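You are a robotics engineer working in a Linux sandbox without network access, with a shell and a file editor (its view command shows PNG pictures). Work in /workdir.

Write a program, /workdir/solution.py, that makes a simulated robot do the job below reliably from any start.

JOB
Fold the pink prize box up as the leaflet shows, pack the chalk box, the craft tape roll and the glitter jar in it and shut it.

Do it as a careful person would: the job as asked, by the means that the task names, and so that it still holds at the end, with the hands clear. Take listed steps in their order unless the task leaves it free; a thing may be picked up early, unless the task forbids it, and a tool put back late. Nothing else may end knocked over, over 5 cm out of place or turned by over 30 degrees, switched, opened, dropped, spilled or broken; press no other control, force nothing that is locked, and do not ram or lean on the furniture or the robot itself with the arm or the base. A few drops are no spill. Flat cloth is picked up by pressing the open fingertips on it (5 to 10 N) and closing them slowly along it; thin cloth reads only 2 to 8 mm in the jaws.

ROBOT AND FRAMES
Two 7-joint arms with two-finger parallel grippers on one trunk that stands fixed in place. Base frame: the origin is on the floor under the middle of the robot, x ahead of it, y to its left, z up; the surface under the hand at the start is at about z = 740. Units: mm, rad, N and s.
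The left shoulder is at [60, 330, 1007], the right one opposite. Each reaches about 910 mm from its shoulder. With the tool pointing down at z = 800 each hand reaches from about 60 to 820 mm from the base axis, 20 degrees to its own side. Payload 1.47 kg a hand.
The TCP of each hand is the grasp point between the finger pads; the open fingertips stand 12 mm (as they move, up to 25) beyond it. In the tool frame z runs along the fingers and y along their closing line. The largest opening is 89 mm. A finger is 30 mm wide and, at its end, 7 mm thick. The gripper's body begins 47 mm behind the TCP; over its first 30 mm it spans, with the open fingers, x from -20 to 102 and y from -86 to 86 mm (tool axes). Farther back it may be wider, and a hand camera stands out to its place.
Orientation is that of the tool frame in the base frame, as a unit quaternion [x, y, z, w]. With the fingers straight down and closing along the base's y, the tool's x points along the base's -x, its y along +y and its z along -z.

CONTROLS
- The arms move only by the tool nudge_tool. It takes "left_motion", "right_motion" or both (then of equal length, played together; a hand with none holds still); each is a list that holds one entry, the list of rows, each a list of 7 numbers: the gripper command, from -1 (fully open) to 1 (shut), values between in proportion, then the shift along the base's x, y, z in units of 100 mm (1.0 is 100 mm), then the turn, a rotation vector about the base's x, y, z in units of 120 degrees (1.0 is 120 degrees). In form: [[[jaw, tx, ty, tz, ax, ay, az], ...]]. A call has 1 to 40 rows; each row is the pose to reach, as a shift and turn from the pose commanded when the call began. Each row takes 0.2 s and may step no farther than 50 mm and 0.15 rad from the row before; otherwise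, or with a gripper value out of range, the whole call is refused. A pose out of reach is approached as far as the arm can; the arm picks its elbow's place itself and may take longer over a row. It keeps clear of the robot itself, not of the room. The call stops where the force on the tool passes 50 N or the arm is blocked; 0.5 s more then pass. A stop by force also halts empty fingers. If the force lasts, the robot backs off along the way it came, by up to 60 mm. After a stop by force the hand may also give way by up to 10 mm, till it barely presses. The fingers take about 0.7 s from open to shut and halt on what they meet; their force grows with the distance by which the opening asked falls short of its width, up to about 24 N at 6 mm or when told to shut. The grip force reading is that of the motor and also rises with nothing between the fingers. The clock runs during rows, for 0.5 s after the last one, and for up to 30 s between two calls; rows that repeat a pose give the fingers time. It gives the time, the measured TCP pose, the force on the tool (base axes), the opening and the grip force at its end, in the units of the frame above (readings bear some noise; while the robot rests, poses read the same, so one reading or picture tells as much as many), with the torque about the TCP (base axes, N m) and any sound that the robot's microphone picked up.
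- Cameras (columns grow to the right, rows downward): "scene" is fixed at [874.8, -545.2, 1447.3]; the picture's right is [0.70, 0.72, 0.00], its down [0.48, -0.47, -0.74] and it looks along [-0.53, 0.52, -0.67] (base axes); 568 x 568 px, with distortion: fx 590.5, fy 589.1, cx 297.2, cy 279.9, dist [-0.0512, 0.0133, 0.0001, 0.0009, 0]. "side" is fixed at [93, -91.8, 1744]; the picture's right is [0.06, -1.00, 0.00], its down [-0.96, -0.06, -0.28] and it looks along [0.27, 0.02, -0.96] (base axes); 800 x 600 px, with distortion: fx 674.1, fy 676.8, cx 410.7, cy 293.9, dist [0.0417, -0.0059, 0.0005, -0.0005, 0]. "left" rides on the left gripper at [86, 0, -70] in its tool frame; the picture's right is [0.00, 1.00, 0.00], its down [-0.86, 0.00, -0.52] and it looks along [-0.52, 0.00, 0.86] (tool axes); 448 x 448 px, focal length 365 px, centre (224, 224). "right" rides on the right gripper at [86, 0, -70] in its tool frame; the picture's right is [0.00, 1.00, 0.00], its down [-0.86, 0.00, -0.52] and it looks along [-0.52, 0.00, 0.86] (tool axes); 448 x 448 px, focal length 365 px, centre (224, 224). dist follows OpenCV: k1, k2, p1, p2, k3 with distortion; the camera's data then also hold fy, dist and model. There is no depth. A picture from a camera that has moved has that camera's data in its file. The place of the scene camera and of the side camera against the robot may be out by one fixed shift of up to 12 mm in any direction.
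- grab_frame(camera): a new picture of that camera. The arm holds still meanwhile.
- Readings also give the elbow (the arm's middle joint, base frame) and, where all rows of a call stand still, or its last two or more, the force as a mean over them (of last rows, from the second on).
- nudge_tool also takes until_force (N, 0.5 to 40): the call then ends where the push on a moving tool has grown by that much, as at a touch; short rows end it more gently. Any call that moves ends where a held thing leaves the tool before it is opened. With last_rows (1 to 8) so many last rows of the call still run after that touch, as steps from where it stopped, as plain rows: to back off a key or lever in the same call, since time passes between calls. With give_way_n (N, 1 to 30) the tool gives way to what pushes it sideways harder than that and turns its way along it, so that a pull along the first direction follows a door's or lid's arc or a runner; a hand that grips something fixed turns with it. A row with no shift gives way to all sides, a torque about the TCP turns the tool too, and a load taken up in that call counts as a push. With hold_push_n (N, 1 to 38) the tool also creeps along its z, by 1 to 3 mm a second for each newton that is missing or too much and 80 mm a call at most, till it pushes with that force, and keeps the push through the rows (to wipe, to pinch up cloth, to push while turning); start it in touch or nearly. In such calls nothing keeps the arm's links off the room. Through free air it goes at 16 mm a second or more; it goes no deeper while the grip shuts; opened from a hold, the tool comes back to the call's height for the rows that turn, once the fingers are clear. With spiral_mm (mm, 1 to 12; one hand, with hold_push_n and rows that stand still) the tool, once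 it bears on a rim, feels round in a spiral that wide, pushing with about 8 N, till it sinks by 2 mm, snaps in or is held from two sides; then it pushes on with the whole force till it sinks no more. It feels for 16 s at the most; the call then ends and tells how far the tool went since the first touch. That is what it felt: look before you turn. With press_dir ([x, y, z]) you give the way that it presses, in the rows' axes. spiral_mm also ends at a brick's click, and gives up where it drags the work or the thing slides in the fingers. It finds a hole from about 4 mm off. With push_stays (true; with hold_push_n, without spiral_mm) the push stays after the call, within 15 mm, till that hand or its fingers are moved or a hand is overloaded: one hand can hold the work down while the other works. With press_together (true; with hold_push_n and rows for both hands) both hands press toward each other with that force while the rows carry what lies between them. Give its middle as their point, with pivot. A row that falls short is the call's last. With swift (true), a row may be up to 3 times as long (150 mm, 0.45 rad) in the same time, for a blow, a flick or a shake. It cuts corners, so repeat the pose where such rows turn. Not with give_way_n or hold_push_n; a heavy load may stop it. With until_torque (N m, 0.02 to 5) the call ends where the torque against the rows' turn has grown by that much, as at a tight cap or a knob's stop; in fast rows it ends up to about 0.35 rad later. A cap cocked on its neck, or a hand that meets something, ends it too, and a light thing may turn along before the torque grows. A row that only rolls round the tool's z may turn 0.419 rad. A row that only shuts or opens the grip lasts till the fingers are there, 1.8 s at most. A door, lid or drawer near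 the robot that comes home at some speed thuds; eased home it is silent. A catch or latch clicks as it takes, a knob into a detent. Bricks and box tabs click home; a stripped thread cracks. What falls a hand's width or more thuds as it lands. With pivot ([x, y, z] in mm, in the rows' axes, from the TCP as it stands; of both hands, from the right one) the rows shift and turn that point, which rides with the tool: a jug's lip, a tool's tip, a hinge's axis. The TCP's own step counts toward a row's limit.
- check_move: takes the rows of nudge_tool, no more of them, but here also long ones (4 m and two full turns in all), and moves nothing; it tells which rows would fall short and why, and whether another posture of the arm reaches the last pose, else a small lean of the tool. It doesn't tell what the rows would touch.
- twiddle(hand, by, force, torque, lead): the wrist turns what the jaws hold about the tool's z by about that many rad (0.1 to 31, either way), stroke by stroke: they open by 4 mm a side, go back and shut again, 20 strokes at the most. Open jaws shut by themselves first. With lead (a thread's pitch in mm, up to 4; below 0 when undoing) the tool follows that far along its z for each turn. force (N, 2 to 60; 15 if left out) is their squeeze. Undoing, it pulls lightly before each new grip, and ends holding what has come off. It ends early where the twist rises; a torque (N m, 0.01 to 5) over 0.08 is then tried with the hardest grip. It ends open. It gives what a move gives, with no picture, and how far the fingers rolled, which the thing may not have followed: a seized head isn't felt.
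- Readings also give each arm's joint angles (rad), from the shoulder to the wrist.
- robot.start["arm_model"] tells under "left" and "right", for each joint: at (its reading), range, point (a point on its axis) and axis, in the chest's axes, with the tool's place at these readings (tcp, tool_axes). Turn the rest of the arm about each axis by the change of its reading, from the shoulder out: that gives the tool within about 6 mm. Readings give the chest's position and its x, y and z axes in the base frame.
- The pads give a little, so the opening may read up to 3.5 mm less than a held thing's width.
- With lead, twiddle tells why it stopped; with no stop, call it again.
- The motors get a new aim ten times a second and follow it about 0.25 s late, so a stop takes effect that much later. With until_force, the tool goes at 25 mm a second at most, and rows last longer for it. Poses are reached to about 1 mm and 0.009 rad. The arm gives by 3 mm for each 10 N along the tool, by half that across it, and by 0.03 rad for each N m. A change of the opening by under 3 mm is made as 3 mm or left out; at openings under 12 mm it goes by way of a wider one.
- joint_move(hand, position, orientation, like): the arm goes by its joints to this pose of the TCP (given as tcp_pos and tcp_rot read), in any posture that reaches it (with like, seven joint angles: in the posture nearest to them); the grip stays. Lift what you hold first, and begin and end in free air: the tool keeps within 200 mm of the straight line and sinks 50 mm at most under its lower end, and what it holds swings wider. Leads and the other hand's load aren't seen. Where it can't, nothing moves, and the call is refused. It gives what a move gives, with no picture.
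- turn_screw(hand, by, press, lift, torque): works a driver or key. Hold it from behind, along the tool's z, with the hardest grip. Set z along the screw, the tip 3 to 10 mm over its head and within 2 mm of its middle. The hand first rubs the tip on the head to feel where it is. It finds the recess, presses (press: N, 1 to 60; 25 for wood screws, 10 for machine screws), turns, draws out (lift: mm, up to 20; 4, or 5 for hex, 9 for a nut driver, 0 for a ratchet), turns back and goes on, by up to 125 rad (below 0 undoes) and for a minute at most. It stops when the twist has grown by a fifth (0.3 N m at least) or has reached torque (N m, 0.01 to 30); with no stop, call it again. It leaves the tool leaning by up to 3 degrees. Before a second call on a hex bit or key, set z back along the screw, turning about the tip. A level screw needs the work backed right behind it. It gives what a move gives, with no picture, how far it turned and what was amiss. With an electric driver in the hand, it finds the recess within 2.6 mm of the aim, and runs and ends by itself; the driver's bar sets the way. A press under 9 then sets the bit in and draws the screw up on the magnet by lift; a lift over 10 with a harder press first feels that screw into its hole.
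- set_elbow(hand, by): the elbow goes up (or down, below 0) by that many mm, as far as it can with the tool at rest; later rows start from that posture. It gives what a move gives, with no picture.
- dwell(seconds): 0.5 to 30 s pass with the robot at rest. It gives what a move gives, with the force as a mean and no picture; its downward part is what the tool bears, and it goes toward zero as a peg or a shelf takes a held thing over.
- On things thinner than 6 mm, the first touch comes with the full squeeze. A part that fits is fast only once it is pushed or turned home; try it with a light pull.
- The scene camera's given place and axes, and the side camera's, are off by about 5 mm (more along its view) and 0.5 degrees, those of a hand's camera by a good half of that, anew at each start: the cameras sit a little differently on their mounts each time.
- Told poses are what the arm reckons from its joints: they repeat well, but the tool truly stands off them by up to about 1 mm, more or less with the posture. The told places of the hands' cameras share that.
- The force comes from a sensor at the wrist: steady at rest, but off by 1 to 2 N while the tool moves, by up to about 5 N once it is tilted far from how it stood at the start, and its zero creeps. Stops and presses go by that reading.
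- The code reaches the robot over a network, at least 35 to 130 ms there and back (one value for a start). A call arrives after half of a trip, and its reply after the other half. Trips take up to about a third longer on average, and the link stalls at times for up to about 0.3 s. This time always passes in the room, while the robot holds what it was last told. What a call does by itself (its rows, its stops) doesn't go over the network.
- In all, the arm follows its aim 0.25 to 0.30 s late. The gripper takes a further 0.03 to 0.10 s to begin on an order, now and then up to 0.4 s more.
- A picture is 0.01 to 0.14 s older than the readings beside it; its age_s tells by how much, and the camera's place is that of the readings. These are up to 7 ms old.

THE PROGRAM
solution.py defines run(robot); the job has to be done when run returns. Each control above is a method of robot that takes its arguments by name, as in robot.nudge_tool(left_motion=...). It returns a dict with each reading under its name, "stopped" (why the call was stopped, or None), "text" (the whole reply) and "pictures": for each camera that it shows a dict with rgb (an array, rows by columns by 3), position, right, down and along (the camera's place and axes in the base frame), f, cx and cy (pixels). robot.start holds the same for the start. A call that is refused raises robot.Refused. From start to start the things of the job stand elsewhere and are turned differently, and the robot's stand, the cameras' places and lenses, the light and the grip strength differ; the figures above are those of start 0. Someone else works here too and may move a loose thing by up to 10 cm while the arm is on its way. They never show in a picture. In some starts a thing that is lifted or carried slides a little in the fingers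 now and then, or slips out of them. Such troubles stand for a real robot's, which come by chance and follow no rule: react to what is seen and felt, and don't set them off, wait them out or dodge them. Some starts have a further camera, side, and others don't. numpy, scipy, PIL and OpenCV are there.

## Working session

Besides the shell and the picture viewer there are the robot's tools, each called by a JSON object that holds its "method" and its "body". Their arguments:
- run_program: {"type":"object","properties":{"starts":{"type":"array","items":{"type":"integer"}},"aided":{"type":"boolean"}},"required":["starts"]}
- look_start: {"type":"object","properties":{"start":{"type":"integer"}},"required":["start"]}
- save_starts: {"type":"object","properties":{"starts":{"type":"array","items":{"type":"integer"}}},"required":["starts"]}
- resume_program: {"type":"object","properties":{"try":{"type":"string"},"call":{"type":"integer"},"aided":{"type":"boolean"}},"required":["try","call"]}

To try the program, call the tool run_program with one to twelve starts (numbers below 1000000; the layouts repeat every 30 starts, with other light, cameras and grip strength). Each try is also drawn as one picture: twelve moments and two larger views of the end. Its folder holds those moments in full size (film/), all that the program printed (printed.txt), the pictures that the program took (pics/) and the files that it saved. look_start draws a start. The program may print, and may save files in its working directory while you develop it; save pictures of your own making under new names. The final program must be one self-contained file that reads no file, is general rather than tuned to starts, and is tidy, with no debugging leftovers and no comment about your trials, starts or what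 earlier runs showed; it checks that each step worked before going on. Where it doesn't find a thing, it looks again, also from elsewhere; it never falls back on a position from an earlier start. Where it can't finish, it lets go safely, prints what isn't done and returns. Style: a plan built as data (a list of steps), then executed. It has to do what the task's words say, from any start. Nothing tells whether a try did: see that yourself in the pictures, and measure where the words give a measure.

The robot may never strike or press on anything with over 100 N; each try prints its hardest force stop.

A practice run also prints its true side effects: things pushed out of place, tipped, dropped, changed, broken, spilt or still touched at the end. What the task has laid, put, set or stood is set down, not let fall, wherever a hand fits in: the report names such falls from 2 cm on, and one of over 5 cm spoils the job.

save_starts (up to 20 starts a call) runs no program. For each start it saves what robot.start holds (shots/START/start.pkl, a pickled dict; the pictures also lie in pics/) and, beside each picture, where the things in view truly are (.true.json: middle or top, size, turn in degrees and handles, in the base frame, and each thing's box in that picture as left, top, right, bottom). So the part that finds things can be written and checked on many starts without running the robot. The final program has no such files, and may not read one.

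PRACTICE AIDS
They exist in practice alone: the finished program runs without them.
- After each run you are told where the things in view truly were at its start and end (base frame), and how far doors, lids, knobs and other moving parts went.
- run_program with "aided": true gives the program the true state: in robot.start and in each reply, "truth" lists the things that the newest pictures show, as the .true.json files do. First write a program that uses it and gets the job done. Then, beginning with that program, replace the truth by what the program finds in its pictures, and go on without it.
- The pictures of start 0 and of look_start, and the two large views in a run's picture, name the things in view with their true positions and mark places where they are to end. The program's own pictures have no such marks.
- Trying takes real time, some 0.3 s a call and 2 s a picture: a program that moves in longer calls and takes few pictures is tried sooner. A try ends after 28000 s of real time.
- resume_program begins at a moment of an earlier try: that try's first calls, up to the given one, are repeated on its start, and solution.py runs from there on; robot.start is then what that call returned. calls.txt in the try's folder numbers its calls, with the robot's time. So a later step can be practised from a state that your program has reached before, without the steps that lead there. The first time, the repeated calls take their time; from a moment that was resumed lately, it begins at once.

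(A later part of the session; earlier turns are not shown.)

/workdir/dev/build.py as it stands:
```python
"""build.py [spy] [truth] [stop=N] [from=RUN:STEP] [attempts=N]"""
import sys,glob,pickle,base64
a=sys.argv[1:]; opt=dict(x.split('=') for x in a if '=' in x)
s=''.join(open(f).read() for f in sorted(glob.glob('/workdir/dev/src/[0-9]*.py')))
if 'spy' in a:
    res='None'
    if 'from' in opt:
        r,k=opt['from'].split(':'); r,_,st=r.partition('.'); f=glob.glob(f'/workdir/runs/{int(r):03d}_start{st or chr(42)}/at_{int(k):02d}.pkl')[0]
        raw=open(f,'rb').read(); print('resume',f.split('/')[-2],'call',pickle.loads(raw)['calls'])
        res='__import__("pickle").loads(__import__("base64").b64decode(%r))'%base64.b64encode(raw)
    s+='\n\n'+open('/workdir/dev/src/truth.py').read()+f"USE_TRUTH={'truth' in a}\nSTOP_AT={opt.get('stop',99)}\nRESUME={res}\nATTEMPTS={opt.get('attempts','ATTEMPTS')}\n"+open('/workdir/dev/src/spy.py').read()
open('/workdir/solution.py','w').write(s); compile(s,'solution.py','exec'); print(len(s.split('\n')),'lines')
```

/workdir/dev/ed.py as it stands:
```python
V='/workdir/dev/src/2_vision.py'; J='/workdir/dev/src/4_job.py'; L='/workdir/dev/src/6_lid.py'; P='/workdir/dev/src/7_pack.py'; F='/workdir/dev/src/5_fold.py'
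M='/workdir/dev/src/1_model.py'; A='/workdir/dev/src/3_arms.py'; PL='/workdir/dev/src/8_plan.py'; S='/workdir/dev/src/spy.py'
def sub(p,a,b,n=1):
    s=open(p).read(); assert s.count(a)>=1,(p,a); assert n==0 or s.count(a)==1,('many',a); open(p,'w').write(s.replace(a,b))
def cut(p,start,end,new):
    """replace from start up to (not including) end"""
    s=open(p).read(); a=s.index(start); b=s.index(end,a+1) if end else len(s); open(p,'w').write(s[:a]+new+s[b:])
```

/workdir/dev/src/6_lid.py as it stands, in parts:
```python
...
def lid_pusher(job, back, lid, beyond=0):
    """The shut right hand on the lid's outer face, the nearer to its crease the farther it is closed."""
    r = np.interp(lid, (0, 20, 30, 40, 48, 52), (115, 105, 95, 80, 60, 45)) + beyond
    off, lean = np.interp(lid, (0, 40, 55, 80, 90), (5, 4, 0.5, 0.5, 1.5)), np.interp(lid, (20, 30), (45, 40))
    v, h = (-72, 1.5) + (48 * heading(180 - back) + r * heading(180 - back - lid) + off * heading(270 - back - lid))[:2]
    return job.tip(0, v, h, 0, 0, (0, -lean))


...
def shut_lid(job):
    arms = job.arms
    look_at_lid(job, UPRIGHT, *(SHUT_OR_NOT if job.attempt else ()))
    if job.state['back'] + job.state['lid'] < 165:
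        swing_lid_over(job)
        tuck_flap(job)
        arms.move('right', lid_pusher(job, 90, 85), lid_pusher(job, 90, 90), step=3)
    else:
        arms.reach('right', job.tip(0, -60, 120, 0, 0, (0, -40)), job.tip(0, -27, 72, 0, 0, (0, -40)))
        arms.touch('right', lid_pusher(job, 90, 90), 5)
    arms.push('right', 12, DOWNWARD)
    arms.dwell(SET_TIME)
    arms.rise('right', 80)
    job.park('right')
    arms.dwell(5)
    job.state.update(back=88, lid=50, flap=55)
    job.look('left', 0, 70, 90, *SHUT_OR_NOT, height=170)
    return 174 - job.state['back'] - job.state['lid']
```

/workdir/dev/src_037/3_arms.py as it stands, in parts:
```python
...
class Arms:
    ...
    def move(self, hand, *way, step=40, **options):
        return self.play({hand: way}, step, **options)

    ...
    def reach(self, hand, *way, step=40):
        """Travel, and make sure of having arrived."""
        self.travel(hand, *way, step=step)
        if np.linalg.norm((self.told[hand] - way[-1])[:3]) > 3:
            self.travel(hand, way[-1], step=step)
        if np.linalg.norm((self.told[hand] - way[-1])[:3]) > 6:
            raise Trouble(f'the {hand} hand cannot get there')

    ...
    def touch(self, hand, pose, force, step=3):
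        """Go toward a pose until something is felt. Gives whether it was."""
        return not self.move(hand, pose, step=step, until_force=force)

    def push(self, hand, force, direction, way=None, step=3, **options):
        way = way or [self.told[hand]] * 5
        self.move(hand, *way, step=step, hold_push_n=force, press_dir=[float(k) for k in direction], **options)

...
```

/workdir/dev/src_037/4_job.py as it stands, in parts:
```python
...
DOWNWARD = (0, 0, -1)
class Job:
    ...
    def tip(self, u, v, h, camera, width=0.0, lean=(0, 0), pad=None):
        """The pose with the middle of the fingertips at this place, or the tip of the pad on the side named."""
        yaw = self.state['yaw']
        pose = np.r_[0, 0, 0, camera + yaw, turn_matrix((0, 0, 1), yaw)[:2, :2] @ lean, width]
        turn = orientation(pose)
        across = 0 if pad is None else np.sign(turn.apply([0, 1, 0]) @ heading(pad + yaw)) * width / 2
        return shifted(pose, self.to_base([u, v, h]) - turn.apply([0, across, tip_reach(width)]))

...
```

View /workdir/runs/038_start9/film.png

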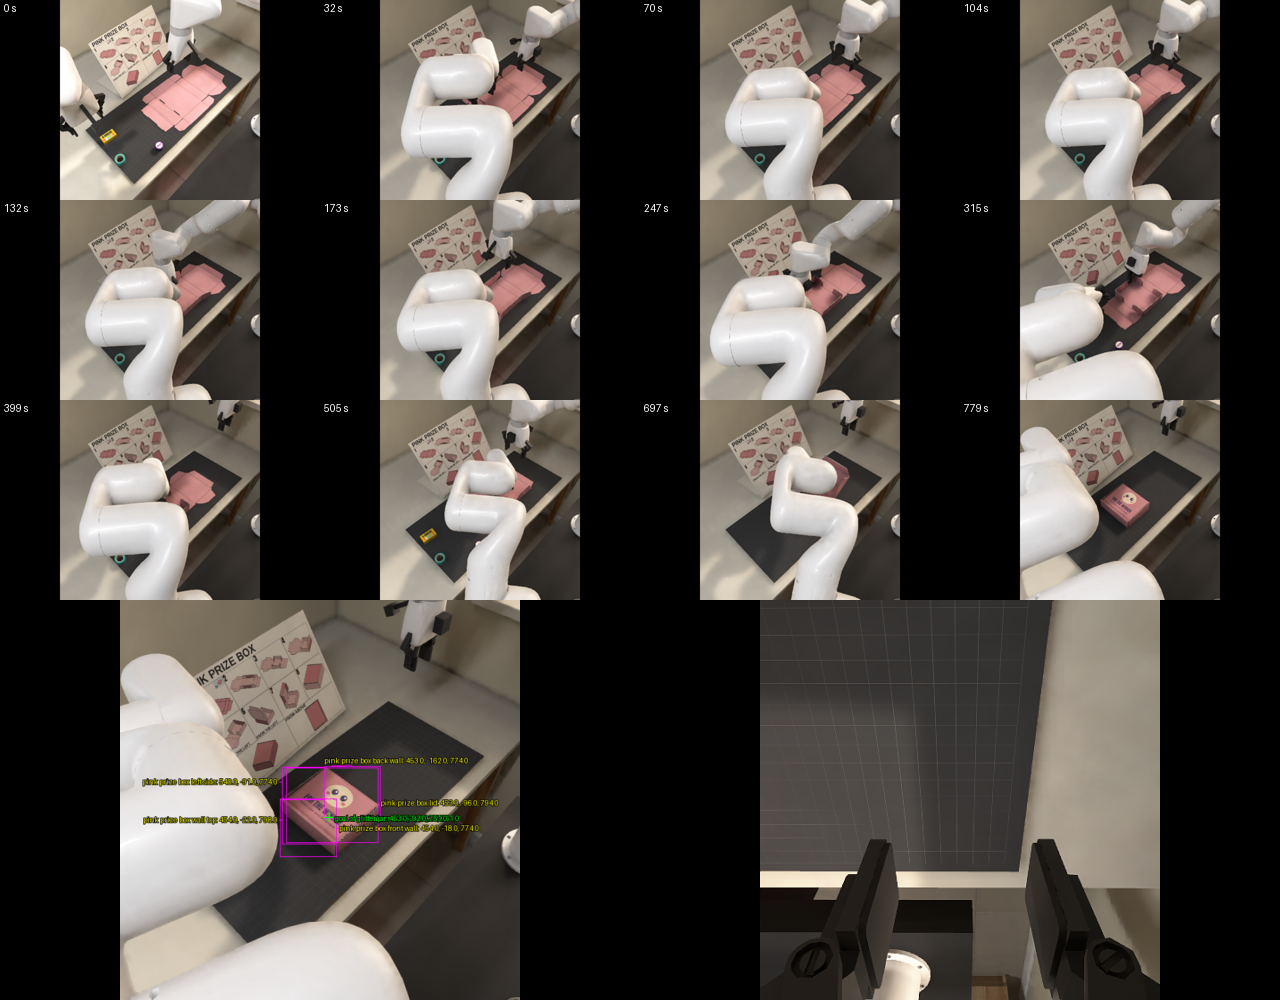

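```bash
cd /workdir/dev && cat > e.py <<'EOF'
from ed import *
sub(L,'''        arms.move('right', lid_pusher(job, 90, 85), lid_pusher(job, 90, 90), step=3)
    else:
        arms.reach('right', job.tip(0, -60, 120, 0, 0, (0, -40)), job.tip(0, -27, 72, 0, 0, (0, -40)))
        arms.touch('right', lid_pusher(job, 90, 90), 5)
    arms.push('right', 12, DOWNWARD)
''','''    else:
        arms.reach('right', job.tip(0, -60, 120, 0, 0, (0, -40)), lid_pusher(job, 90, 65))
    arms.move('right', lid_pusher(job, 90, 85), lid_pusher(job, 90, 91 + job.attempt), step=3)
''')
EOF
python3 e.py; cd .. && python3 dev/build.py spy attempts=3
```

```text
1578 lines
```

{"method": "run_program", "body": {"starts": [1,26,16,4,19,0,2,7,12,23,28,21], "aided": true}}

```text
start 1: the program ran to its end; ended at 808 s after 403 calls; force stops 0; side effects: none; picture: runs/039_start1/film.png
truly, at the start (base frame, mm): pink prize box middle [523.0, -214.0, 749.0], turned 176.0 degrees; chalk box middle [562.0, 198.0, 758.0], turned 138.0 degrees; pink prize box inside top [523.0, -216.0, 751.0], turned 176.0 degrees; craft tape roll middle [613.0, 76.0, 758.0], turned 156.0 degrees; glitter jar middle [350.0, 37.0, 760.0], turned -173.0 degrees; pink prize box right side middle [413.0, -207.0, 749.0], turned to 0.0 degrees (shut 90.0, open 0.0); pink prize box right back ear middle [407.0, -302.0, 749.0], turned to 0.0 degrees (shut 90.0, open 0.0); pink prize box inner wall middle [533.0, -64.0, 749.0], turned to 0.0 degrees (shut 90.0, open 0.0); pink prize box right front ear middle [419.0, -110.0, 749.0], turned to -0.0 degrees (shut 90.0, open 0.0); pink prize box wall top middle [531.0, -91.0, 749.0], turned to -0.0 degrees (shut 90.0, open 0.0); pink prize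 box back wall middle [517.0, -310.0, 749.0], turned to -0.0 degrees (shut 90.0, open 0.0); project board middle [510.0, -155.0, 744.0], turned -90.0 degrees; pink prize box front wall middle [530.0, -119.0, 749.0], turned to -0.0 degrees (shut 90.0, open 0.0); pink prize box right lid wing middle [411.0, -396.0, 749.0], turned to 0.0 degrees (shut 90.0, open 0.0); pink prize box lid middle [511.0, -400.0, 749.0], turned to 0.0 degrees (shut 90.0, open 0.0); pink prize box left side middle [634.0, -221.0, 749.0], turned to 0.0 degrees (shut 90.0, open 0.0)
truly, at the end (base frame, mm): pink prize box middle [520.0, -88.0, 749.0], turned 177.0 degrees; chalk box middle [519.0, -90.0, 761.0], turned 87.0 degrees; pink prize box inside top [520.0, -90.0, 751.0], turned 177.0 degrees; craft tape roll middle [473.0, -89.0, 761.0], turned 156.0 degrees; pink prize box wall top middle [523.0, -19.0, 798.0], turned to 86.5 degrees (shut 90.0, open 0.0); pink prize box front wall middle [523.0, -16.0, 774.0], turned to 89.4 degrees (shut 90.0, open 0.0); pink prize box right front ear middle [466.0, -17.0, 774.0], turned to 89.6 degrees (shut 90.0, open 0.0); pink prize box inner wall middle [523.0, -23.0, 774.0], turned to 92.6 degrees (shut 90.0, open 0.0); pink prize box lid flap middle [523.0, -28.0, 772.0], turned to 85.0 degrees (shut 90.0, open 0.0); pink prize box left front ear middle [580.0, -22.0, 774.0], turned to 89.6 degrees (shut 90.0, open 0.0); pink prize box lid middle [519.0, -95.0, 795.0], turned to 94.7 degrees (shut 90.0, open 0.0); pink prize box right side middle [433.0, -84.0, 774.0], turned to 89.6 degrees (shut 90.0, open 0.0); pink prize box right lid wing middle [438.0, -89.0, 776.0], turned to 91.5 degrees (shut 90.0, open 0.0); pink prize box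 back wall middle [516.0, -160.0, 774.0], turned to 87.7 degrees (shut 90.0, open 0.0); pink prize box left lid wing middle [601.0, -96.0, 776.0], turned to 92.5 degrees (shut 90.0, open 0.0); pink prize box left side middle [606.0, -92.0, 774.0], turned to 89.6 degrees (shut 90.0, open 0.0)
truly, parts that move: pink prize box right side turns from 90 (shut) to 0 (open) degrees: 0 at the start, 0 to 146.4 on the way, 89.6 at the end; pink prize box right back ear turns from 90 (shut) to 0 (open) degrees: 0 at the start, -27.9 to 149.7 on the way, 89.4 at the end; pink prize box inner wall turns from 90 (shut) to 0 (open) degrees: 0 at the start, 0 to 108.7 on the way, 92.6 at the end; pink prize box right front ear turns from 90 (shut) to 0 (open) degrees: -0 at the start, -27.9 to 149.9 on the way, 89.6 at the end; pink prize box wall top turns from 90 (shut) to 0 (open) degrees: -0 at the start, -0.1 to 97.9 on the way, 86.5 at the end; pink prize box back wall turns from 90 (shut) to 0 (open) degrees: -0 at the start, -0.3 to 90.5 on the way, 87.7 at the end; pink prize box front wall turns from 90 (shut) to 0 (open) degrees: -0 at the start, -0 to 90.6 on the way, 89.4 at the end; pink prize box right lid wing turns from 90 (shut) to 0 (open) degrees: 0 at the start, 0 to 153.4 on the way, 91.5 at the end
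The box is packed and shut.

start 26: the program ran to its end; ended at 828 s after 412 calls; force stops 0; side effects: none; picture: runs/039_start26/film.png
truly, at the start (base frame, mm): pink prize box middle [390.0, -72.0, 749.0], turned 180.0 degrees; chalk box middle [395.0, 232.0, 758.0], turned -165.0 degrees; pink prize box inside top [390.0, -74.0, 751.0], turned 180.0 degrees; craft tape roll middle [559.0, 173.0, 757.0], turned -97.0 degrees; glitter jar middle [499.0, 186.0, 760.0], turned 100.0 degrees; pink prize box left side middle [500.0, -72.0, 749.0], turned to 0.0 degrees (shut 90.0, open 0.0); project board middle [390.0, -84.0, 744.0], turned -90.0 degrees; pink prize box left back ear middle [500.0, -168.0, 749.0], turned to 0.0 degrees (shut 90.0, open 0.0); pink prize box back wall middle [389.0, -168.0, 749.0], turned to -0.0 degrees (shut 90.0, open 0.0); pink prize box left front ear middle [500.0, 25.0, 749.0], turned to -0.0 degrees (shut 90.0, open 0.0); pink prize box front wall middle [390.0, 24.0, 749.0], turned to -0.0 degrees (shut 90.0, open 0.0); pink prize box wall top middle [390.0, 51.0, 749.0], turned to 0.0 degrees (shut 90.0, open 0.0); pink prize box left lid wing middle [489.0, -262.0, 749.0], turned to 0.0 degrees (shut 90.0, open 0.0); pink prize box right side middle [279.0, -72.0, 749.0], turned to 0.0 degrees (shut 90.0, open 0.0); pink prize box lid middle [389.0, -258.0, 749.0], turned to 0.0 degrees (shut 90.0, open 0.0); pink prize box inner wall middle [390.0, 78.0, 749.0], turned to 0.0 degrees (shut 90.0, open 0.0)
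truly, at the end (base frame, mm): pink prize box middle [427.0, -76.0, 749.0], turned 180.0 degrees; chalk box middle [429.0, -79.0, 761.0], turned -91.0 degrees; pink prize box inside top [427.0, -78.0, 751.0], turned 180.0 degrees; craft tape roll middle [382.0, -78.0, 761.0], turned -17.0 degrees; glitter jar middle [476.0, -79.0, 763.0], turned 99.0 degrees; pink prize box wall top middle [428.0, -8.0, 798.0], turned to 88.4 degrees (shut 90.0, open 0.0); pink prize box left front ear middle [485.0, -8.0, 773.0], turned to 89.6 degrees (shut 90.0, open 0.0); pink prize box front wall middle [428.0, -5.0, 774.0], turned to 89.4 degrees (shut 90.0, open 0.0); pink prize box inner wall middle [428.0, -12.0, 774.0], turned to 90.7 degrees (shut 90.0, open 0.0); pink prize box lid flap middle [428.0, -16.0, 773.0], turned to 85.2 degrees (shut 90.0, open 0.0); pink prize box right front ear middle [370.0, -8.0, 774.0], turned to 89.6 degrees (shut 90.0, open 0.0); pink prize box lid middle [427.0, -83.0, 795.0], turned to 94.4 degrees (shut 90.0, open 0.0); pink prize box left side middle [514.0, -77.0, 774.0], turned to 90.5 degrees (shut 90.0, open 0.0); pink prize box left lid wing middle [510.0, -81.0, 777.0], turned to 89.3 degrees (shut 90.0, open 0.0); prize box leaflet middle [732.0, -27.0, 873.0], turned -101.0 degrees; pink prize box left back ear middle [486.0, -145.0, 773.0], turned to 89.4 degrees (shut 90.0, open 0.0)
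truly, parts that move: pink prize box left side turns from 90 (shut) to 0 (open) degrees: 0 at the start, 0 to 152.4 on the way, 90.5 at the end; pink prize box left back ear turns from 90 (shut) to 0 (open) degrees: 0 at the start, -50.4 to 148.2 on the way, 89.4 at the end; pink prize box back wall turns from 90 (shut) to 0 (open) degrees: -0 at the start, -0.2 to 90.5 on the way, 87.5 at the end; pink prize box left front ear turns from 90 (shut) to 0 (open) degrees: -0 at the start, -50.4 to 151 on the way, 89.6 at the end; pink prize box front wall turns from 90 (shut) to 0 (open) degrees: -0 at the start, -0.2 to 90.7 on the way, 89.4 at the end; pink prize box wall top turns from 90 (shut) to 0 (open) degrees: 0 at the start, 0 to 98.1 on the way, 88.4 at the end; pink prize box left lid wing turns from 90 (shut) to 0 (open) degrees: 0 at the start, 0 to 154.4 on the way, 89.3 at the end; pink prize box right side turns from 90 (shut) to 0 (open) degrees: 0 at the start, 0 to 146.6 on the way, 89.9 at the end
The box is packed and shut.

start 16: the program ran to its end; ended at 757 s after 388 calls; force stops 0; side effects: none; picture: runs/039_start16/film.png
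truly, at the start (base frame, mm): pink prize box middle [410.0, -143.0, 749.0], turned -180.0 degrees; chalk box middle [284.0, 96.0, 758.0], turned -175.0 degrees; pink prize box inside top [410.0, -145.0, 751.0], turned -180.0 degrees; craft tape roll middle [253.0, 157.0, 758.0], turned 174.0 degrees; glitter jar middle [464.0, 73.0, 760.0], turned -38.0 degrees; pink prize box back wall middle [410.0, -239.0, 749.0], turned to -0.0 degrees (shut 90.0, open 0.0); project board middle [410.0, -155.0, 744.0], turned -90.0 degrees; pink prize box left side middle [521.0, -143.0, 749.0], turned to 0.0 degrees (shut 90.0, open 0.0); pink prize box left back ear middle [521.0, -238.0, 749.0], turned to 0.0 degrees (shut 90.0, open 0.0); pink prize box inner wall middle [410.0, 7.0, 749.0], turned to 0.0 degrees (shut 90.0, open 0.0); pink prize box right side middle [299.0, -143.0, 749.0], turned to 0.0 degrees (shut 90.0, open 0.0); pink prize box right back ear middle [300.0, -238.0, 749.0], turned to 0.0 degrees (shut 90.0, open 0.0); pink prize box front wall middle [410.0, -47.0, 749.0], turned to -0.0 degrees (shut 90.0, open 0.0); pink prize box lid middle [410.0, -329.0, 749.0], turned to 0.0 degrees (shut 90.0, open 0.0); pink prize box wall top middle [410.0, -20.0, 749.0], turned to -0.0 degrees (shut 90.0, open 0.0); pink prize box left lid wing middle [510.0, -332.0, 749.0], turned to 0.0 degrees (shut 90.0, open 0.0)
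truly, at the end (base frame, mm): pink prize box middle [448.0, -89.0, 749.0], turned -180.0 degrees; chalk box middle [450.0, -92.0, 761.0], turned -90.0 degrees; pink prize box inside top [449.0, -91.0, 751.0], turned -180.0 degrees; craft tape roll middle [402.0, -92.0, 761.0], turned 173.0 degrees; glitter jar middle [498.0, -92.0, 763.0], turned -38.0 degrees; pink prize box wall top middle [448.0, -20.0, 798.0], turned to 88.2 degrees (shut 90.0, open 0.0); pink prize box left front ear middle [506.0, -20.0, 774.0], turned to 89.6 degrees (shut 90.0, open 0.0); pink prize box front wall middle [448.0, -17.0, 774.0], turned to 89.4 degrees (shut 90.0, open 0.0); pink prize box inner wall middle [448.0, -24.0, 774.0], turned to 90.9 degrees (shut 90.0, open 0.0); pink prize box lid flap middle [448.0, -28.0, 772.0], turned to 87.4 degrees (shut 90.0, open 0.0); pink prize box right front ear middle [391.0, -21.0, 774.0], turned to 89.6 degrees (shut 90.0, open 0.0); pink prize box lid middle [449.0, -94.0, 795.0], turned to 92.7 degrees (shut 90.0, open 0.0); pink prize box left side middle [535.0, -88.0, 774.0], turned to 89.5 degrees (shut 90.0, open 0.0); pink prize box left lid wing middle [530.0, -92.0, 776.0], turned to 91.2 degrees (shut 90.0, open 0.0); prize box leaflet middle [696.0, -54.0, 873.0], turned -88.0 degrees; pink prize box left back ear middle [509.0, -157.0, 774.0], turned to 89.6 degrees (shut 90.0, open 0.0)
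truly, parts that move: pink prize box back wall turns from 90 (shut) to 0 (open) degrees: -0 at the start, -0.2 to 90.5 on the way, 89.7 at the end; pink prize box left side turns from 90 (shut) to 0 (open) degrees: 0 at the start, 0 to 146.6 on the way, 89.5 at the end; pink prize box left back ear turns from 90 (shut) to 0 (open) degrees: 0 at the start, -27.9 to 148.8 on the way, 89.6 at the end; pink prize box inner wall turns from 90 (shut) to 0 (open) degrees: 0 at the start, 0 to 108.5 on the way, 90.9 at the end; pink prize box right side turns from 90 (shut) to 0 (open) degrees: 0 at the start, 0 to 147 on the way, 89.6 at the end; pink prize box right back ear turns from 90 (shut) to 0 (open) degrees: 0 at the start, -29.5 to 150.8 on the way, 89.7 at the end; pink prize box front wall turns from 90 (shut) to 0 (open) degrees: -0 at the start, -0.1 to 90.6 on the way, 89.4 at the end; pink prize box lid turns from 90 (shut) to 0 (open) degrees: 0 at the start, -3.3 to 92.7 on the way, 92.7 at the end
The box is packed and shut.

start 4: the program ran to its end; ended at 798 s after 408 calls; force stops 0; side effects: none; picture: runs/039_start4/film.png
truly, at the start (base frame, mm): pink prize box middle [447.0, -219.0, 749.0], turned -179.0 degrees; chalk box middle [414.0, 27.0, 758.0], turned 100.0 degrees; pink prize box inside top [447.0, -220.0, 751.0], turned -179.0 degrees; craft tape roll middle [552.0, 96.0, 758.0], turned -15.0 degrees; glitter jar middle [542.0, -15.0, 760.0], turned -131.0 degrees; pink prize box back wall middle [448.0, -314.0, 749.0], turned to -0.0 degrees (shut 90.0, open 0.0); project board middle [447.0, -230.0, 744.0], turned -89.0 degrees; pink prize box right back ear middle [337.0, -315.0, 749.0], turned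 to 0.0 degrees (shut 90.0, open 0.0); pink prize box right side middle [336.0, -220.0, 749.0], turned to 0.0 degrees (shut 90.0, open 0.0); pink prize box lid middle [449.0, -405.0, 749.0], turned to 0.0 degrees (shut 90.0, open 0.0); pink prize box left back ear middle [558.0, -313.0, 749.0], turned to 0.0 degrees (shut 90.0, open 0.0); pink prize box left side middle [557.0, -218.0, 749.0], turned to 0.0 degrees (shut 90.0, open 0.0); pink prize box right lid wing middle [349.0, -409.0, 749.0], turned to 0.0 degrees (shut 90.0, open 0.0); pink prize box front wall middle [446.0, -123.0, 749.0], turned to -0.0 degrees (shut 90.0, open 0.0); pink prize box left lid wing middle [549.0, -407.0, 749.0], turned to 0.0 degrees (shut 90.0, open 0.0); pink prize box wall top middle [445.0, -95.0, 749.0], turned to -0.0 degrees (shut 90.0, open 0.0)
truly, at the end (base frame, mm): pink prize box middle [452.0, -138.0, 749.0], turned -179.0 degrees; chalk box middle [453.0, -140.0, 761.0], turned 91.0 degrees; pink prize box inside top [452.0, -140.0, 751.0], turned -179.0 degrees; craft tape roll middle [406.0, -140.0, 761.0], turned 30.0 degrees; glitter jar middle [500.0, -140.0, 763.0], turned -89.0 degrees; pink prize box wall top middle [451.0, -69.0, 798.0], turned to 88.1 degrees (shut 90.0, open 0.0); pink prize box front wall middle [451.0, -66.0, 774.0], turned to 89.4 degrees (shut 90.0, open 0.0); pink prize box left front ear middle [508.0, -69.0, 774.0], turned to 89.6 degrees (shut 90.0, open 0.0); pink prize box inner wall middle [451.0, -73.0, 774.0], turned to 91.0 degrees (shut 90.0, open 0.0); pink prize box lid flap middle [451.0, -77.0, 772.0], turned to 86.0 degrees (shut 90.0, open 0.0); pink prize box right front ear middle [393.0, -71.0, 774.0], turned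 to 89.6 degrees (shut 90.0, open 0.0); pink prize box lid middle [452.0, -144.0, 795.0], turned to 93.9 degrees (shut 90.0, open 0.0); pink prize box left side middle [539.0, -137.0, 774.0], turned to 89.5 degrees (shut 90.0, open 0.0); pink prize box left lid wing middle [534.0, -141.0, 776.0], turned to 89.6 degrees (shut 90.0, open 0.0); pink prize box back wall middle [453.0, -210.0, 774.0], turned to 88.6 degrees (shut 90.0, open 0.0); pink prize box right lid wing middle [370.0, -143.0, 776.0], turned to 91.7 degrees (shut 90.0, open 0.0)
truly, parts that move: pink prize box back wall turns from 90 (shut) to 0 (open) degrees: -0 at the start, -1.2 to 90.5 on the way, 88.6 at the end; pink prize box right back ear turns from 90 (shut) to 0 (open) degrees: 0 at the start, -30.5 to 146.4 on the way, 89.5 at the end; pink prize box right side turns from 90 (shut) to 0 (open) degrees: 0 at the start, 0 to 147.3 on the way, 89.9 at the end; pink prize box lid turns from 90 (shut) to 0 (open) degrees: 0 at the start, -2.9 to 93.9 on the way, 93.9 at the end; pink prize box left back ear turns from 90 (shut) to 0 (open) degrees: 0 at the start, -26.2 to 148.3 on the way, 89.5 at the end; pink prize box left side turns from 90 (shut) to 0 (open) degrees: 0 at the start, 0 to 145.5 on the way, 89.5 at the end; pink prize box right lid wing turns from 90 (shut) to 0 (open) degrees: 0 at the start, 0 to 153.4 on the way, 91.7 at the end; pink prize box front wall turns from 90 (shut) to 0 (open) degrees: -0 at the start, -0.1 to 90.6 on the way, 89.4 at the end
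The box is packed and shut.

start 19: the program ran to its end; ended at 595 s after 299 calls; force stops 1, the hardest at 50 N; side effects: none; picture: runs/039_start19/film.png
truly, at the start (base frame, mm): pink prize box middle [410.0, -143.0, 749.0], turned -180.0 degrees; chalk box middle [546.0, 96.0, 758.0], turned -4.0 degrees; pink prize box inside top [410.0, -145.0, 751.0], turned -180.0 degrees; craft tape roll middle [453.0, 152.0, 758.0], turned -96.0 degrees; glitter jar middle [247.0, 112.0, 760.0], turned -16.0 degrees; project board middle [410.0, -155.0, 744.0], turned -90.0 degrees; pink prize box back wall middle [410.0, -239.0, 749.0], turned to -0.0 degrees (shut 90.0, open 0.0); pink prize box left side middle [521.0, -143.0, 749.0], turned to 0.0 degrees (shut 90.0, open 0.0); pink prize box left back ear middle [521.0, -238.0, 749.0], turned to 0.0 degrees (shut 90.0, open 0.0); pink prize box front wall middle [410.0, -47.0, 749.0], turned to -0.0 degrees (shut 90.0, open 0.0); pink prize box right side middle [299.0, -143.0, 749.0], turned to 0.0 degrees (shut 90.0, open 0.0); pink prize box right back ear middle [300.0, -238.0, 749.0], turned to 0.0 degrees (shut 90.0, open 0.0); pink prize box wall top middle [410.0, -20.0, 749.0], turned to -0.0 degrees (shut 90.0, open 0.0); pink prize box left front ear middle [521.0, -46.0, 749.0], turned to -0.0 degrees (shut 90.0, open 0.0); pink prize box lid middle [410.0, -329.0, 749.0], turned to 0.0 degrees (shut 90.0, open 0.0); pink prize box inner wall middle [410.0, 7.0, 749.0], turned to 0.0 degrees (shut 90.0, open 0.0)
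truly, at the end (base frame, mm): pink prize box middle [448.0, -112.0, 795.0], turned 179.0 degrees; chalk box middle [549.0, 94.0, 758.0], turned -4.0 degrees; pink prize box inside top [448.0, -114.0, 795.0], turned 179.0 degrees; craft tape roll middle [456.0, 150.0, 758.0], turned -97.0 degrees; glitter jar middle [250.0, 110.0, 760.0], turned -17.0 degrees; pink prize box lid flap middle [445.0, -368.0, 750.0], turned to 1.1 degrees (shut 90.0, open 0.0); pink prize box front wall middle [448.0, -72.0, 859.0], turned to 89.4 degrees (shut 90.0, open 0.0); pink prize box left front ear middle [506.0, -75.0, 857.0], turned to 89.6 degrees (shut 90.0, open 0.0); pink prize box left lid wing middle [539.0, -286.0, 764.0], turned to 51.0 degrees (shut 90.0, open 0.0); pink prize box inner wall middle [448.0, -77.0, 854.0], turned to 90.9 degrees (shut 90.0, open 0.0); pink prize box wall top middle [448.0, -89.0, 875.0], turned to 88.2 degrees (shut 90.0, open 0.0); pink prize box right front ear middle [391.0, -74.0, 857.0], turned to 89.6 degrees (shut 90.0, open 0.0); pink prize box lid middle [446.0, -282.0, 750.0], turned to 0.0 degrees (shut 90.0, open 0.0); pink prize box right lid wing middle [364.0, -285.0, 768.0], turned to 91.1 degrees (shut 90.0, open 0.0); pink prize box left back ear middle [507.0, -182.0, 770.0], turned to 87.2 degrees (shut 90.0, open 0.0); pink prize box left side middle [535.0, -128.0, 813.0], turned to 89.1 degrees (shut 90.0, open 0.0)
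truly, parts that move: pink prize box back wall turns from 90 (shut) to 0 (open) degrees: -0 at the start, -0.3 to 90.5 on the way, 39.1 at the end; pink prize box left side turns from 90 (shut) to 0 (open) degrees: 0 at the start, 0 to 145.9 on the way, 89.1 at the end; pink prize box left back ear turns from 90 (shut) to 0 (open) degrees: 0 at the start, -27.2 to 148.5 on the way, 87.2 at the end; pink prize box front wall turns from 90 (shut) to 0 (open) degrees: -0 at the start, -0.1 to 90.6 on the way, 89.4 at the end; pink prize box right side turns from 90 (shut) to 0 (open) degrees: 0 at the start, 0 to 145.3 on the way, 89.5 at the end; pink prize box right back ear turns from 90 (shut) to 0 (open) degrees: 0 at the start, -25.2 to 150.1 on the way, 88.4 at the end; pink prize box wall top turns from 90 (shut) to 0 (open) degrees: -0 at the start, -0 to 98.1 on the way, 88.2 at the end; pink prize box left front ear turns from 90 (shut) to 0 (open) degrees: -0 at the start, -27.2 to 148.1 on the way, 89.6 at the end
fold the far wing in: a hand met something
Not done: fold the far wing in; fold the flap in; set the box on its floor; pack the chalk box; pack the craft tape roll; pack the glitter jar; shut the lid

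start 0: the program ran to its end; ended at 793 s after 409 calls; force stops 0; side effects: none; picture: runs/039_start0/film.png
truly, at the start (base frame, mm): pink prize box middle [402.0, -148.0, 749.0], turned 179.0 degrees; chalk box middle [289.0, 131.0, 758.0], turned 120.0 degrees; pink prize box inside top [402.0, -150.0, 751.0], turned 179.0 degrees; craft tape roll middle [384.0, 150.0, 758.0], turned -35.0 degrees; glitter jar middle [291.0, 49.0, 760.0], turned 150.0 degrees; pink prize box back wall middle [400.0, -244.0, 749.0], turned to -0.0 degrees (shut 90.0, open 0.0); pink prize box left back ear middle [510.0, -245.0, 749.0], turned to 0.0 degrees (shut 90.0, open 0.0); project board middle [401.0, -160.0, 744.0], turned -91.0 degrees; pink prize box left side middle [512.0, -150.0, 749.0], turned to 0.0 degrees (shut 90.0, open 0.0); pink prize box lid middle [398.0, -334.0, 749.0], turned to 0.0 degrees (shut 90.0, open 0.0); pink prize box left lid wing middle [499.0, -339.0, 749.0], turned to 0.0 degrees (shut 90.0, open 0.0); pink prize box right back ear middle [290.0, -241.0, 749.0], turned to 0.0 degrees (shut 90.0, open 0.0); pink prize box right side middle [291.0, -146.0, 749.0], turned to 0.0 degrees (shut 90.0, open 0.0); pink prize box right lid wing middle [298.0, -336.0, 749.0], turned to 0.0 degrees (shut 90.0, open 0.0); pink prize box front wall middle [403.0, -52.0, 749.0], turned to -0.0 degrees (shut 90.0, open 0.0); pink prize box lid flap middle [397.0, -420.0, 749.0], turned to 0.0 degrees (shut 90.0, open 0.0)
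truly, at the end (base frame, mm): pink prize box middle [441.0, -90.0, 749.0], turned 180.0 degrees; chalk box middle [441.0, -94.0, 761.0], turned 90.0 degrees; pink prize box inside top [441.0, -92.0, 751.0], turned 180.0 degrees; craft tape roll middle [395.0, -93.0, 761.0], turned -34.0 degrees; glitter jar middle [492.0, -93.0, 763.0], turned 150.0 degrees; pink prize box wall top middle [441.0, -22.0, 798.0], turned to 87.3 degrees (shut 90.0, open 0.0); pink prize box left front ear middle [499.0, -22.0, 774.0], turned to 89.6 degrees (shut 90.0, open 0.0); pink prize box front wall middle [441.0, -19.0, 774.0], turned to 89.4 degrees (shut 90.0, open 0.0); pink prize box inner wall middle [441.0, -26.0, 774.0], turned to 91.8 degrees (shut 90.0, open 0.0); pink prize box lid flap middle [441.0, -30.0, 771.0], turned to 85.5 degrees (shut 90.0, open 0.0); pink prize box right front ear middle [384.0, -22.0, 774.0], turned to 89.6 degrees (shut 90.0, open 0.0); pink prize box lid middle [441.0, -97.0, 794.0], turned to 94.4 degrees (shut 90.0, open 0.0); pink prize box left side middle [528.0, -91.0, 774.0], turned to 89.6 degrees (shut 90.0, open 0.0); pink prize box left lid wing middle [523.0, -95.0, 776.0], turned to 91.2 degrees (shut 90.0, open 0.0); pink prize box left back ear middle [501.0, -159.0, 774.0], turned to 89.5 degrees (shut 90.0, open 0.0); pink prize box back wall middle [441.0, -163.0, 774.0], turned to 88.5 degrees (shut 90.0, open 0.0)
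truly, parts that move: pink prize box back wall turns from 90 (shut) to 0 (open) degrees: -0 at the start, -0.3 to 90.5 on the way, 88.5 at the end; pink prize box left back ear turns from 90 (shut) to 0 (open) degrees: 0 at the start, -27.9 to 149.1 on the way, 89.5 at the end; pink prize box left side turns from 90 (shut) to 0 (open) degrees: 0 at the start, 0 to 146.4 on the way, 89.6 at the end; pink prize box lid turns from 90 (shut) to 0 (open) degrees: 0 at the start, -3 to 94.4 on the way, 94.4 at the end; pink prize box left lid wing turns from 90 (shut) to 0 (open) degrees: 0 at the start, 0 to 155.3 on the way, 91.2 at the end; pink prize box right back ear turns from 90 (shut) to 0 (open) degrees: 0 at the start, -27.9 to 149 on the way, 89.5 at the end; pink prize box right side turns from 90 (shut) to 0 (open) degrees: 0 at the start, 0 to 146.7 on the way, 89.8 at the end; pink prize box right lid wing turns from 90 (shut) to 0 (open) degrees: 0 at the start, 0 to 153.4 on the way, 90.9 at the end
The box is packed and shut.

start 2: the program ran to its end; ended at 800 s after 403 calls; force stops 0; side effects: none; picture: runs/039_start2/film.png
truly, at the start (base frame, mm): pink prize box middle [396.0, -124.0, 749.0], turned 180.0 degrees; chalk box middle [515.0, 174.0, 758.0], turned 118.0 degrees; pink prize box inside top [396.0, -125.0, 751.0], turned 180.0 degrees; craft tape roll middle [307.0, 162.0, 758.0], turned 30.0 degrees; glitter jar middle [495.0, 100.0, 760.0], turned 178.0 degrees; pink prize box left side middle [507.0, -124.0, 749.0], turned to 0.0 degrees (shut 90.0, open 0.0); pink prize box left front ear middle [507.0, -26.0, 749.0], turned to -0.0 degrees (shut 90.0, open 0.0); project board middle [396.0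, -135.0, 744.0], turned -90.0 degrees; pink prize box left back ear middle [506.0, -219.0, 749.0], turned to 0.0 degrees (shut 90.0, open 0.0); pink prize box front wall middle [396.0, -28.0, 749.0], turned to -0.0 degrees (shut 90.0, open 0.0); pink prize box back wall middle [396.0, -219.0, 749.0], turned to -0.0 degrees (shut 90.0, open 0.0); pink prize box wall top middle [396.0, 0.0, 749.0], turned to -0.0 degrees (shut 90.0, open 0.0); prize box leaflet middle [733.0, -95.0, 873.0], turned -81.0 degrees; pink prize box inner wall middle [396.0, 27.0, 749.0], turned to 0.0 degrees (shut 90.0, open 0.0); pink prize box right side middle [285.0, -124.0, 749.0], turned to 0.0 degrees (shut 90.0, open 0.0); pink prize box left lid wing middle [496.0, -313.0, 749.0], turned to 0.0 degrees (shut 90.0, open 0.0)
truly, at the end (base frame, mm): pink prize box middle [433.0, -87.0, 749.0], turned -179.0 degrees; chalk box middle [433.0, -92.0, 761.0], turned 91.0 degrees; pink prize box inside top [433.0, -89.0, 751.0], turned -179.0 degrees; craft tape roll middle [387.0, -90.0, 761.0], turned 30.0 degrees; glitter jar middle [483.0, -89.0, 763.0], turned -119.0 degrees; pink prize box wall top middle [431.0, -19.0, 798.0], turned to 86.2 degrees (shut 90.0, open 0.0); pink prize box left front ear middle [489.0, -18.0, 774.0], turned to 89.6 degrees (shut 90.0, open 0.0); pink prize box front wall middle [431.0, -15.0, 774.0], turned to 89.4 degrees (shut 90.0, open 0.0); pink prize box inner wall middle [431.0, -22.0, 774.0], turned to 92.9 degrees (shut 90.0, open 0.0); pink prize box lid flap middle [431.0, -26.0, 771.0], turned to 86.8 degrees (shut 90.0, open 0.0); pink prize box right front ear middle [374.0, -20.0, 774.0], turned to 89.6 degrees (shut 90.0, open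 0.0); pink prize box lid middle [433.0, -92.0, 794.0], turned to 93.2 degrees (shut 90.0, open 0.0); pink prize box left side middle [519.0, -85.0, 774.0], turned to 89.5 degrees (shut 90.0, open 0.0); pink prize box left lid wing middle [514.0, -89.0, 776.0], turned to 92.2 degrees (shut 90.0, open 0.0); pink prize box left back ear middle [494.0, -154.0, 774.0], turned to 89.6 degrees (shut 90.0, open 0.0); pink prize box back wall middle [434.0, -159.0, 774.0], turned to 89.6 degrees (shut 90.0, open 0.0)
truly, parts that move: pink prize box left side turns from 90 (shut) to 0 (open) degrees: 0 at the start, 0 to 146.6 on the way, 89.5 at the end; pink prize box left front ear turns from 90 (shut) to 0 (open) degrees: -0 at the start, -27.9 to 148.7 on the way, 89.6 at the end; pink prize box left back ear turns from 90 (shut) to 0 (open) degrees: 0 at the start, -27.9 to 149 on the way, 89.6 at the end; pink prize box front wall turns from 90 (shut) to 0 (open) degrees: -0 at the start, -0.1 to 90.6 on the way, 89.4 at the end; pink prize box back wall turns from 90 (shut) to 0 (open) degrees: -0 at the start, -0.2 to 90.5 on the way, 89.6 at the end; pink prize box wall top turns from 90 (shut) to 0 (open) degrees: -0 at the start, -0 to 97.4 on the way, 86.2 at the end; pink prize box inner wall turns from 90 (shut) to 0 (open) degrees: 0 at the start, 0 to 109.6 on the way, 92.9 at the end; pink prize box right side turns from 90 (shut) to 0 (open) degrees: 0 at the start, 0 to 146.7 on the way, 89.7 at the end
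The box is packed and shut.

start 7: the program ran to its end; ended at 780 s after 392 calls; force stops 0; side effects: none; picture: runs/039_start7/film.png
truly, at the start (base frame, mm): pink prize box middle [460.0, -93.0, 749.0], turned -180.0 degrees; chalk box middle [296.0, 118.0, 758.0], turned -79.0 degrees; pink prize box inside top [460.0, -95.0, 751.0], turned -180.0 degrees; craft tape roll middle [573.0, 70.0, 758.0], turned 111.0 degrees; glitter jar middle [416.0, 237.0, 760.0], turned 119.0 degrees; pink prize box inner wall middle [460.0, 57.0, 749.0], turned to 0.0 degrees (shut 90.0, open 0.0); pink prize box back wall middle [460.0, -189.0, 749.0], turned to -0.0 degrees (shut 90.0, open 0.0); pink prize box right back ear middle [350.0, -188.0, 749.0], turned to 0.0 degrees (shut 90.0, open 0.0); pink prize box lid middle [460.0, -279.0, 749.0], turned to 0.0 degrees (shut 90.0, open 0.0); project board middle [460.0, -105.0, 744.0], turned -90.0 degrees; pink prize box wall top middle [460.0, 30.0, 749.0], turned to -0.0 degrees (shut 90.0, open 0.0); pink prize box right side middle [349.0, -93.0, 749.0], turned to 0.0 degrees (shut 90.0, open 0.0); pink prize box right lid wing middle [360.0, -282.0, 749.0], turned to 0.0 degrees (shut 90.0, open 0.0); pink prize box left back ear middle [571.0, -188.0, 749.0], turned to 0.0 degrees (shut 90.0, open 0.0); pink prize box front wall middle [460.0, 3.0, 749.0], turned to -0.0 degrees (shut 90.0, open 0.0); pink prize box left lid wing middle [560.0, -282.0, 749.0], turned to 0.0 degrees (shut 90.0, open 0.0)
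truly, at the end (base frame, mm): pink prize box middle [454.0, -88.0, 749.0], turned -178.0 degrees; chalk box middle [454.0, -90.0, 761.0], turned -87.0 degrees; pink prize box inside top [454.0, -90.0, 751.0], turned -178.0 degrees; craft tape roll middle [409.0, -92.0, 761.0], turned 170.0 degrees; glitter jar middle [504.0, -87.0, 763.0], turned 119.0 degrees; pink prize box wall top middle [452.0, -19.0, 798.0], turned to 87.7 degrees (shut 90.0, open 0.0); pink prize box left front ear middle [509.0, -17.0, 774.0], turned to 89.6 degrees (shut 90.0, open 0.0); pink prize box front wall middle [452.0, -16.0, 774.0], turned to 89.4 degrees (shut 90.0, open 0.0); pink prize box inner wall middle [452.0, -23.0, 774.0], turned to 91.5 degrees (shut 90.0, open 0.0); pink prize box lid flap middle [452.0, -27.0, 771.0], turned to 86.4 degrees (shut 90.0, open 0.0); pink prize box right front ear middle [394.0, -22.0, 774.0], turned to 89.6 degrees (shut 90.0, open 0.0); pink prize box lid middle [454.0, -93.0, 794.0], turned to 93.6 degrees (shut 90.0, open 0.0); pink prize box left side middle [541.0, -85.0, 774.0], turned to 89.5 degrees (shut 90.0, open 0.0); pink prize box left lid wing middle [535.0, -88.0, 776.0], turned to 92.8 degrees (shut 90.0, open 0.0); pink prize box back wall middle [457.0, -160.0, 774.0], turned to 89.3 degrees (shut 90.0, open 0.0); pink prize box left back ear middle [516.0, -154.0, 774.0], turned to 89.5 degrees (shut 90.0, open 0.0)
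truly, parts that move: pink prize box inner wall turns from 90 (shut) to 0 (open) degrees: 0 at the start, 0 to 108.3 on the way, 91.5 at the end; pink prize box back wall turns from 90 (shut) to 0 (open) degrees: -0 at the start, -0.2 to 90.5 on the way, 89.3 at the end; pink prize box right back ear turns from 90 (shut) to 0 (open) degrees: 0 at the start, -26 to 149 on the way, 89.5 at the end; pink prize box lid turns from 90 (shut) to 0 (open) degrees: 0 at the start, -3 to 93.6 on the way, 93.6 at the end; pink prize box wall top turns from 90 (shut) to 0 (open) degrees: -0 at the start, -0 to 97.9 on the way, 87.7 at the end; pink prize box right side turns from 90 (shut) to 0 (open) degrees: 0 at the start, 0 to 145.4 on the way, 89.9 at the end; pink prize box right lid wing turns from 90 (shut) to 0 (open) degrees: 0 at the start, 0 to 153.2 on the way, 91.5 at the end; pink prize box left back ear turns from 90 (shut) to 0 (open) degrees: 0 at the start, -25.3 to 147.9 on the way, 89.5 at the end
The box is packed and shut.

start 12: the program ran to its end; ended at 790 s after 405 calls; force stops 0; side effects: none; picture: runs/039_start12/film.png
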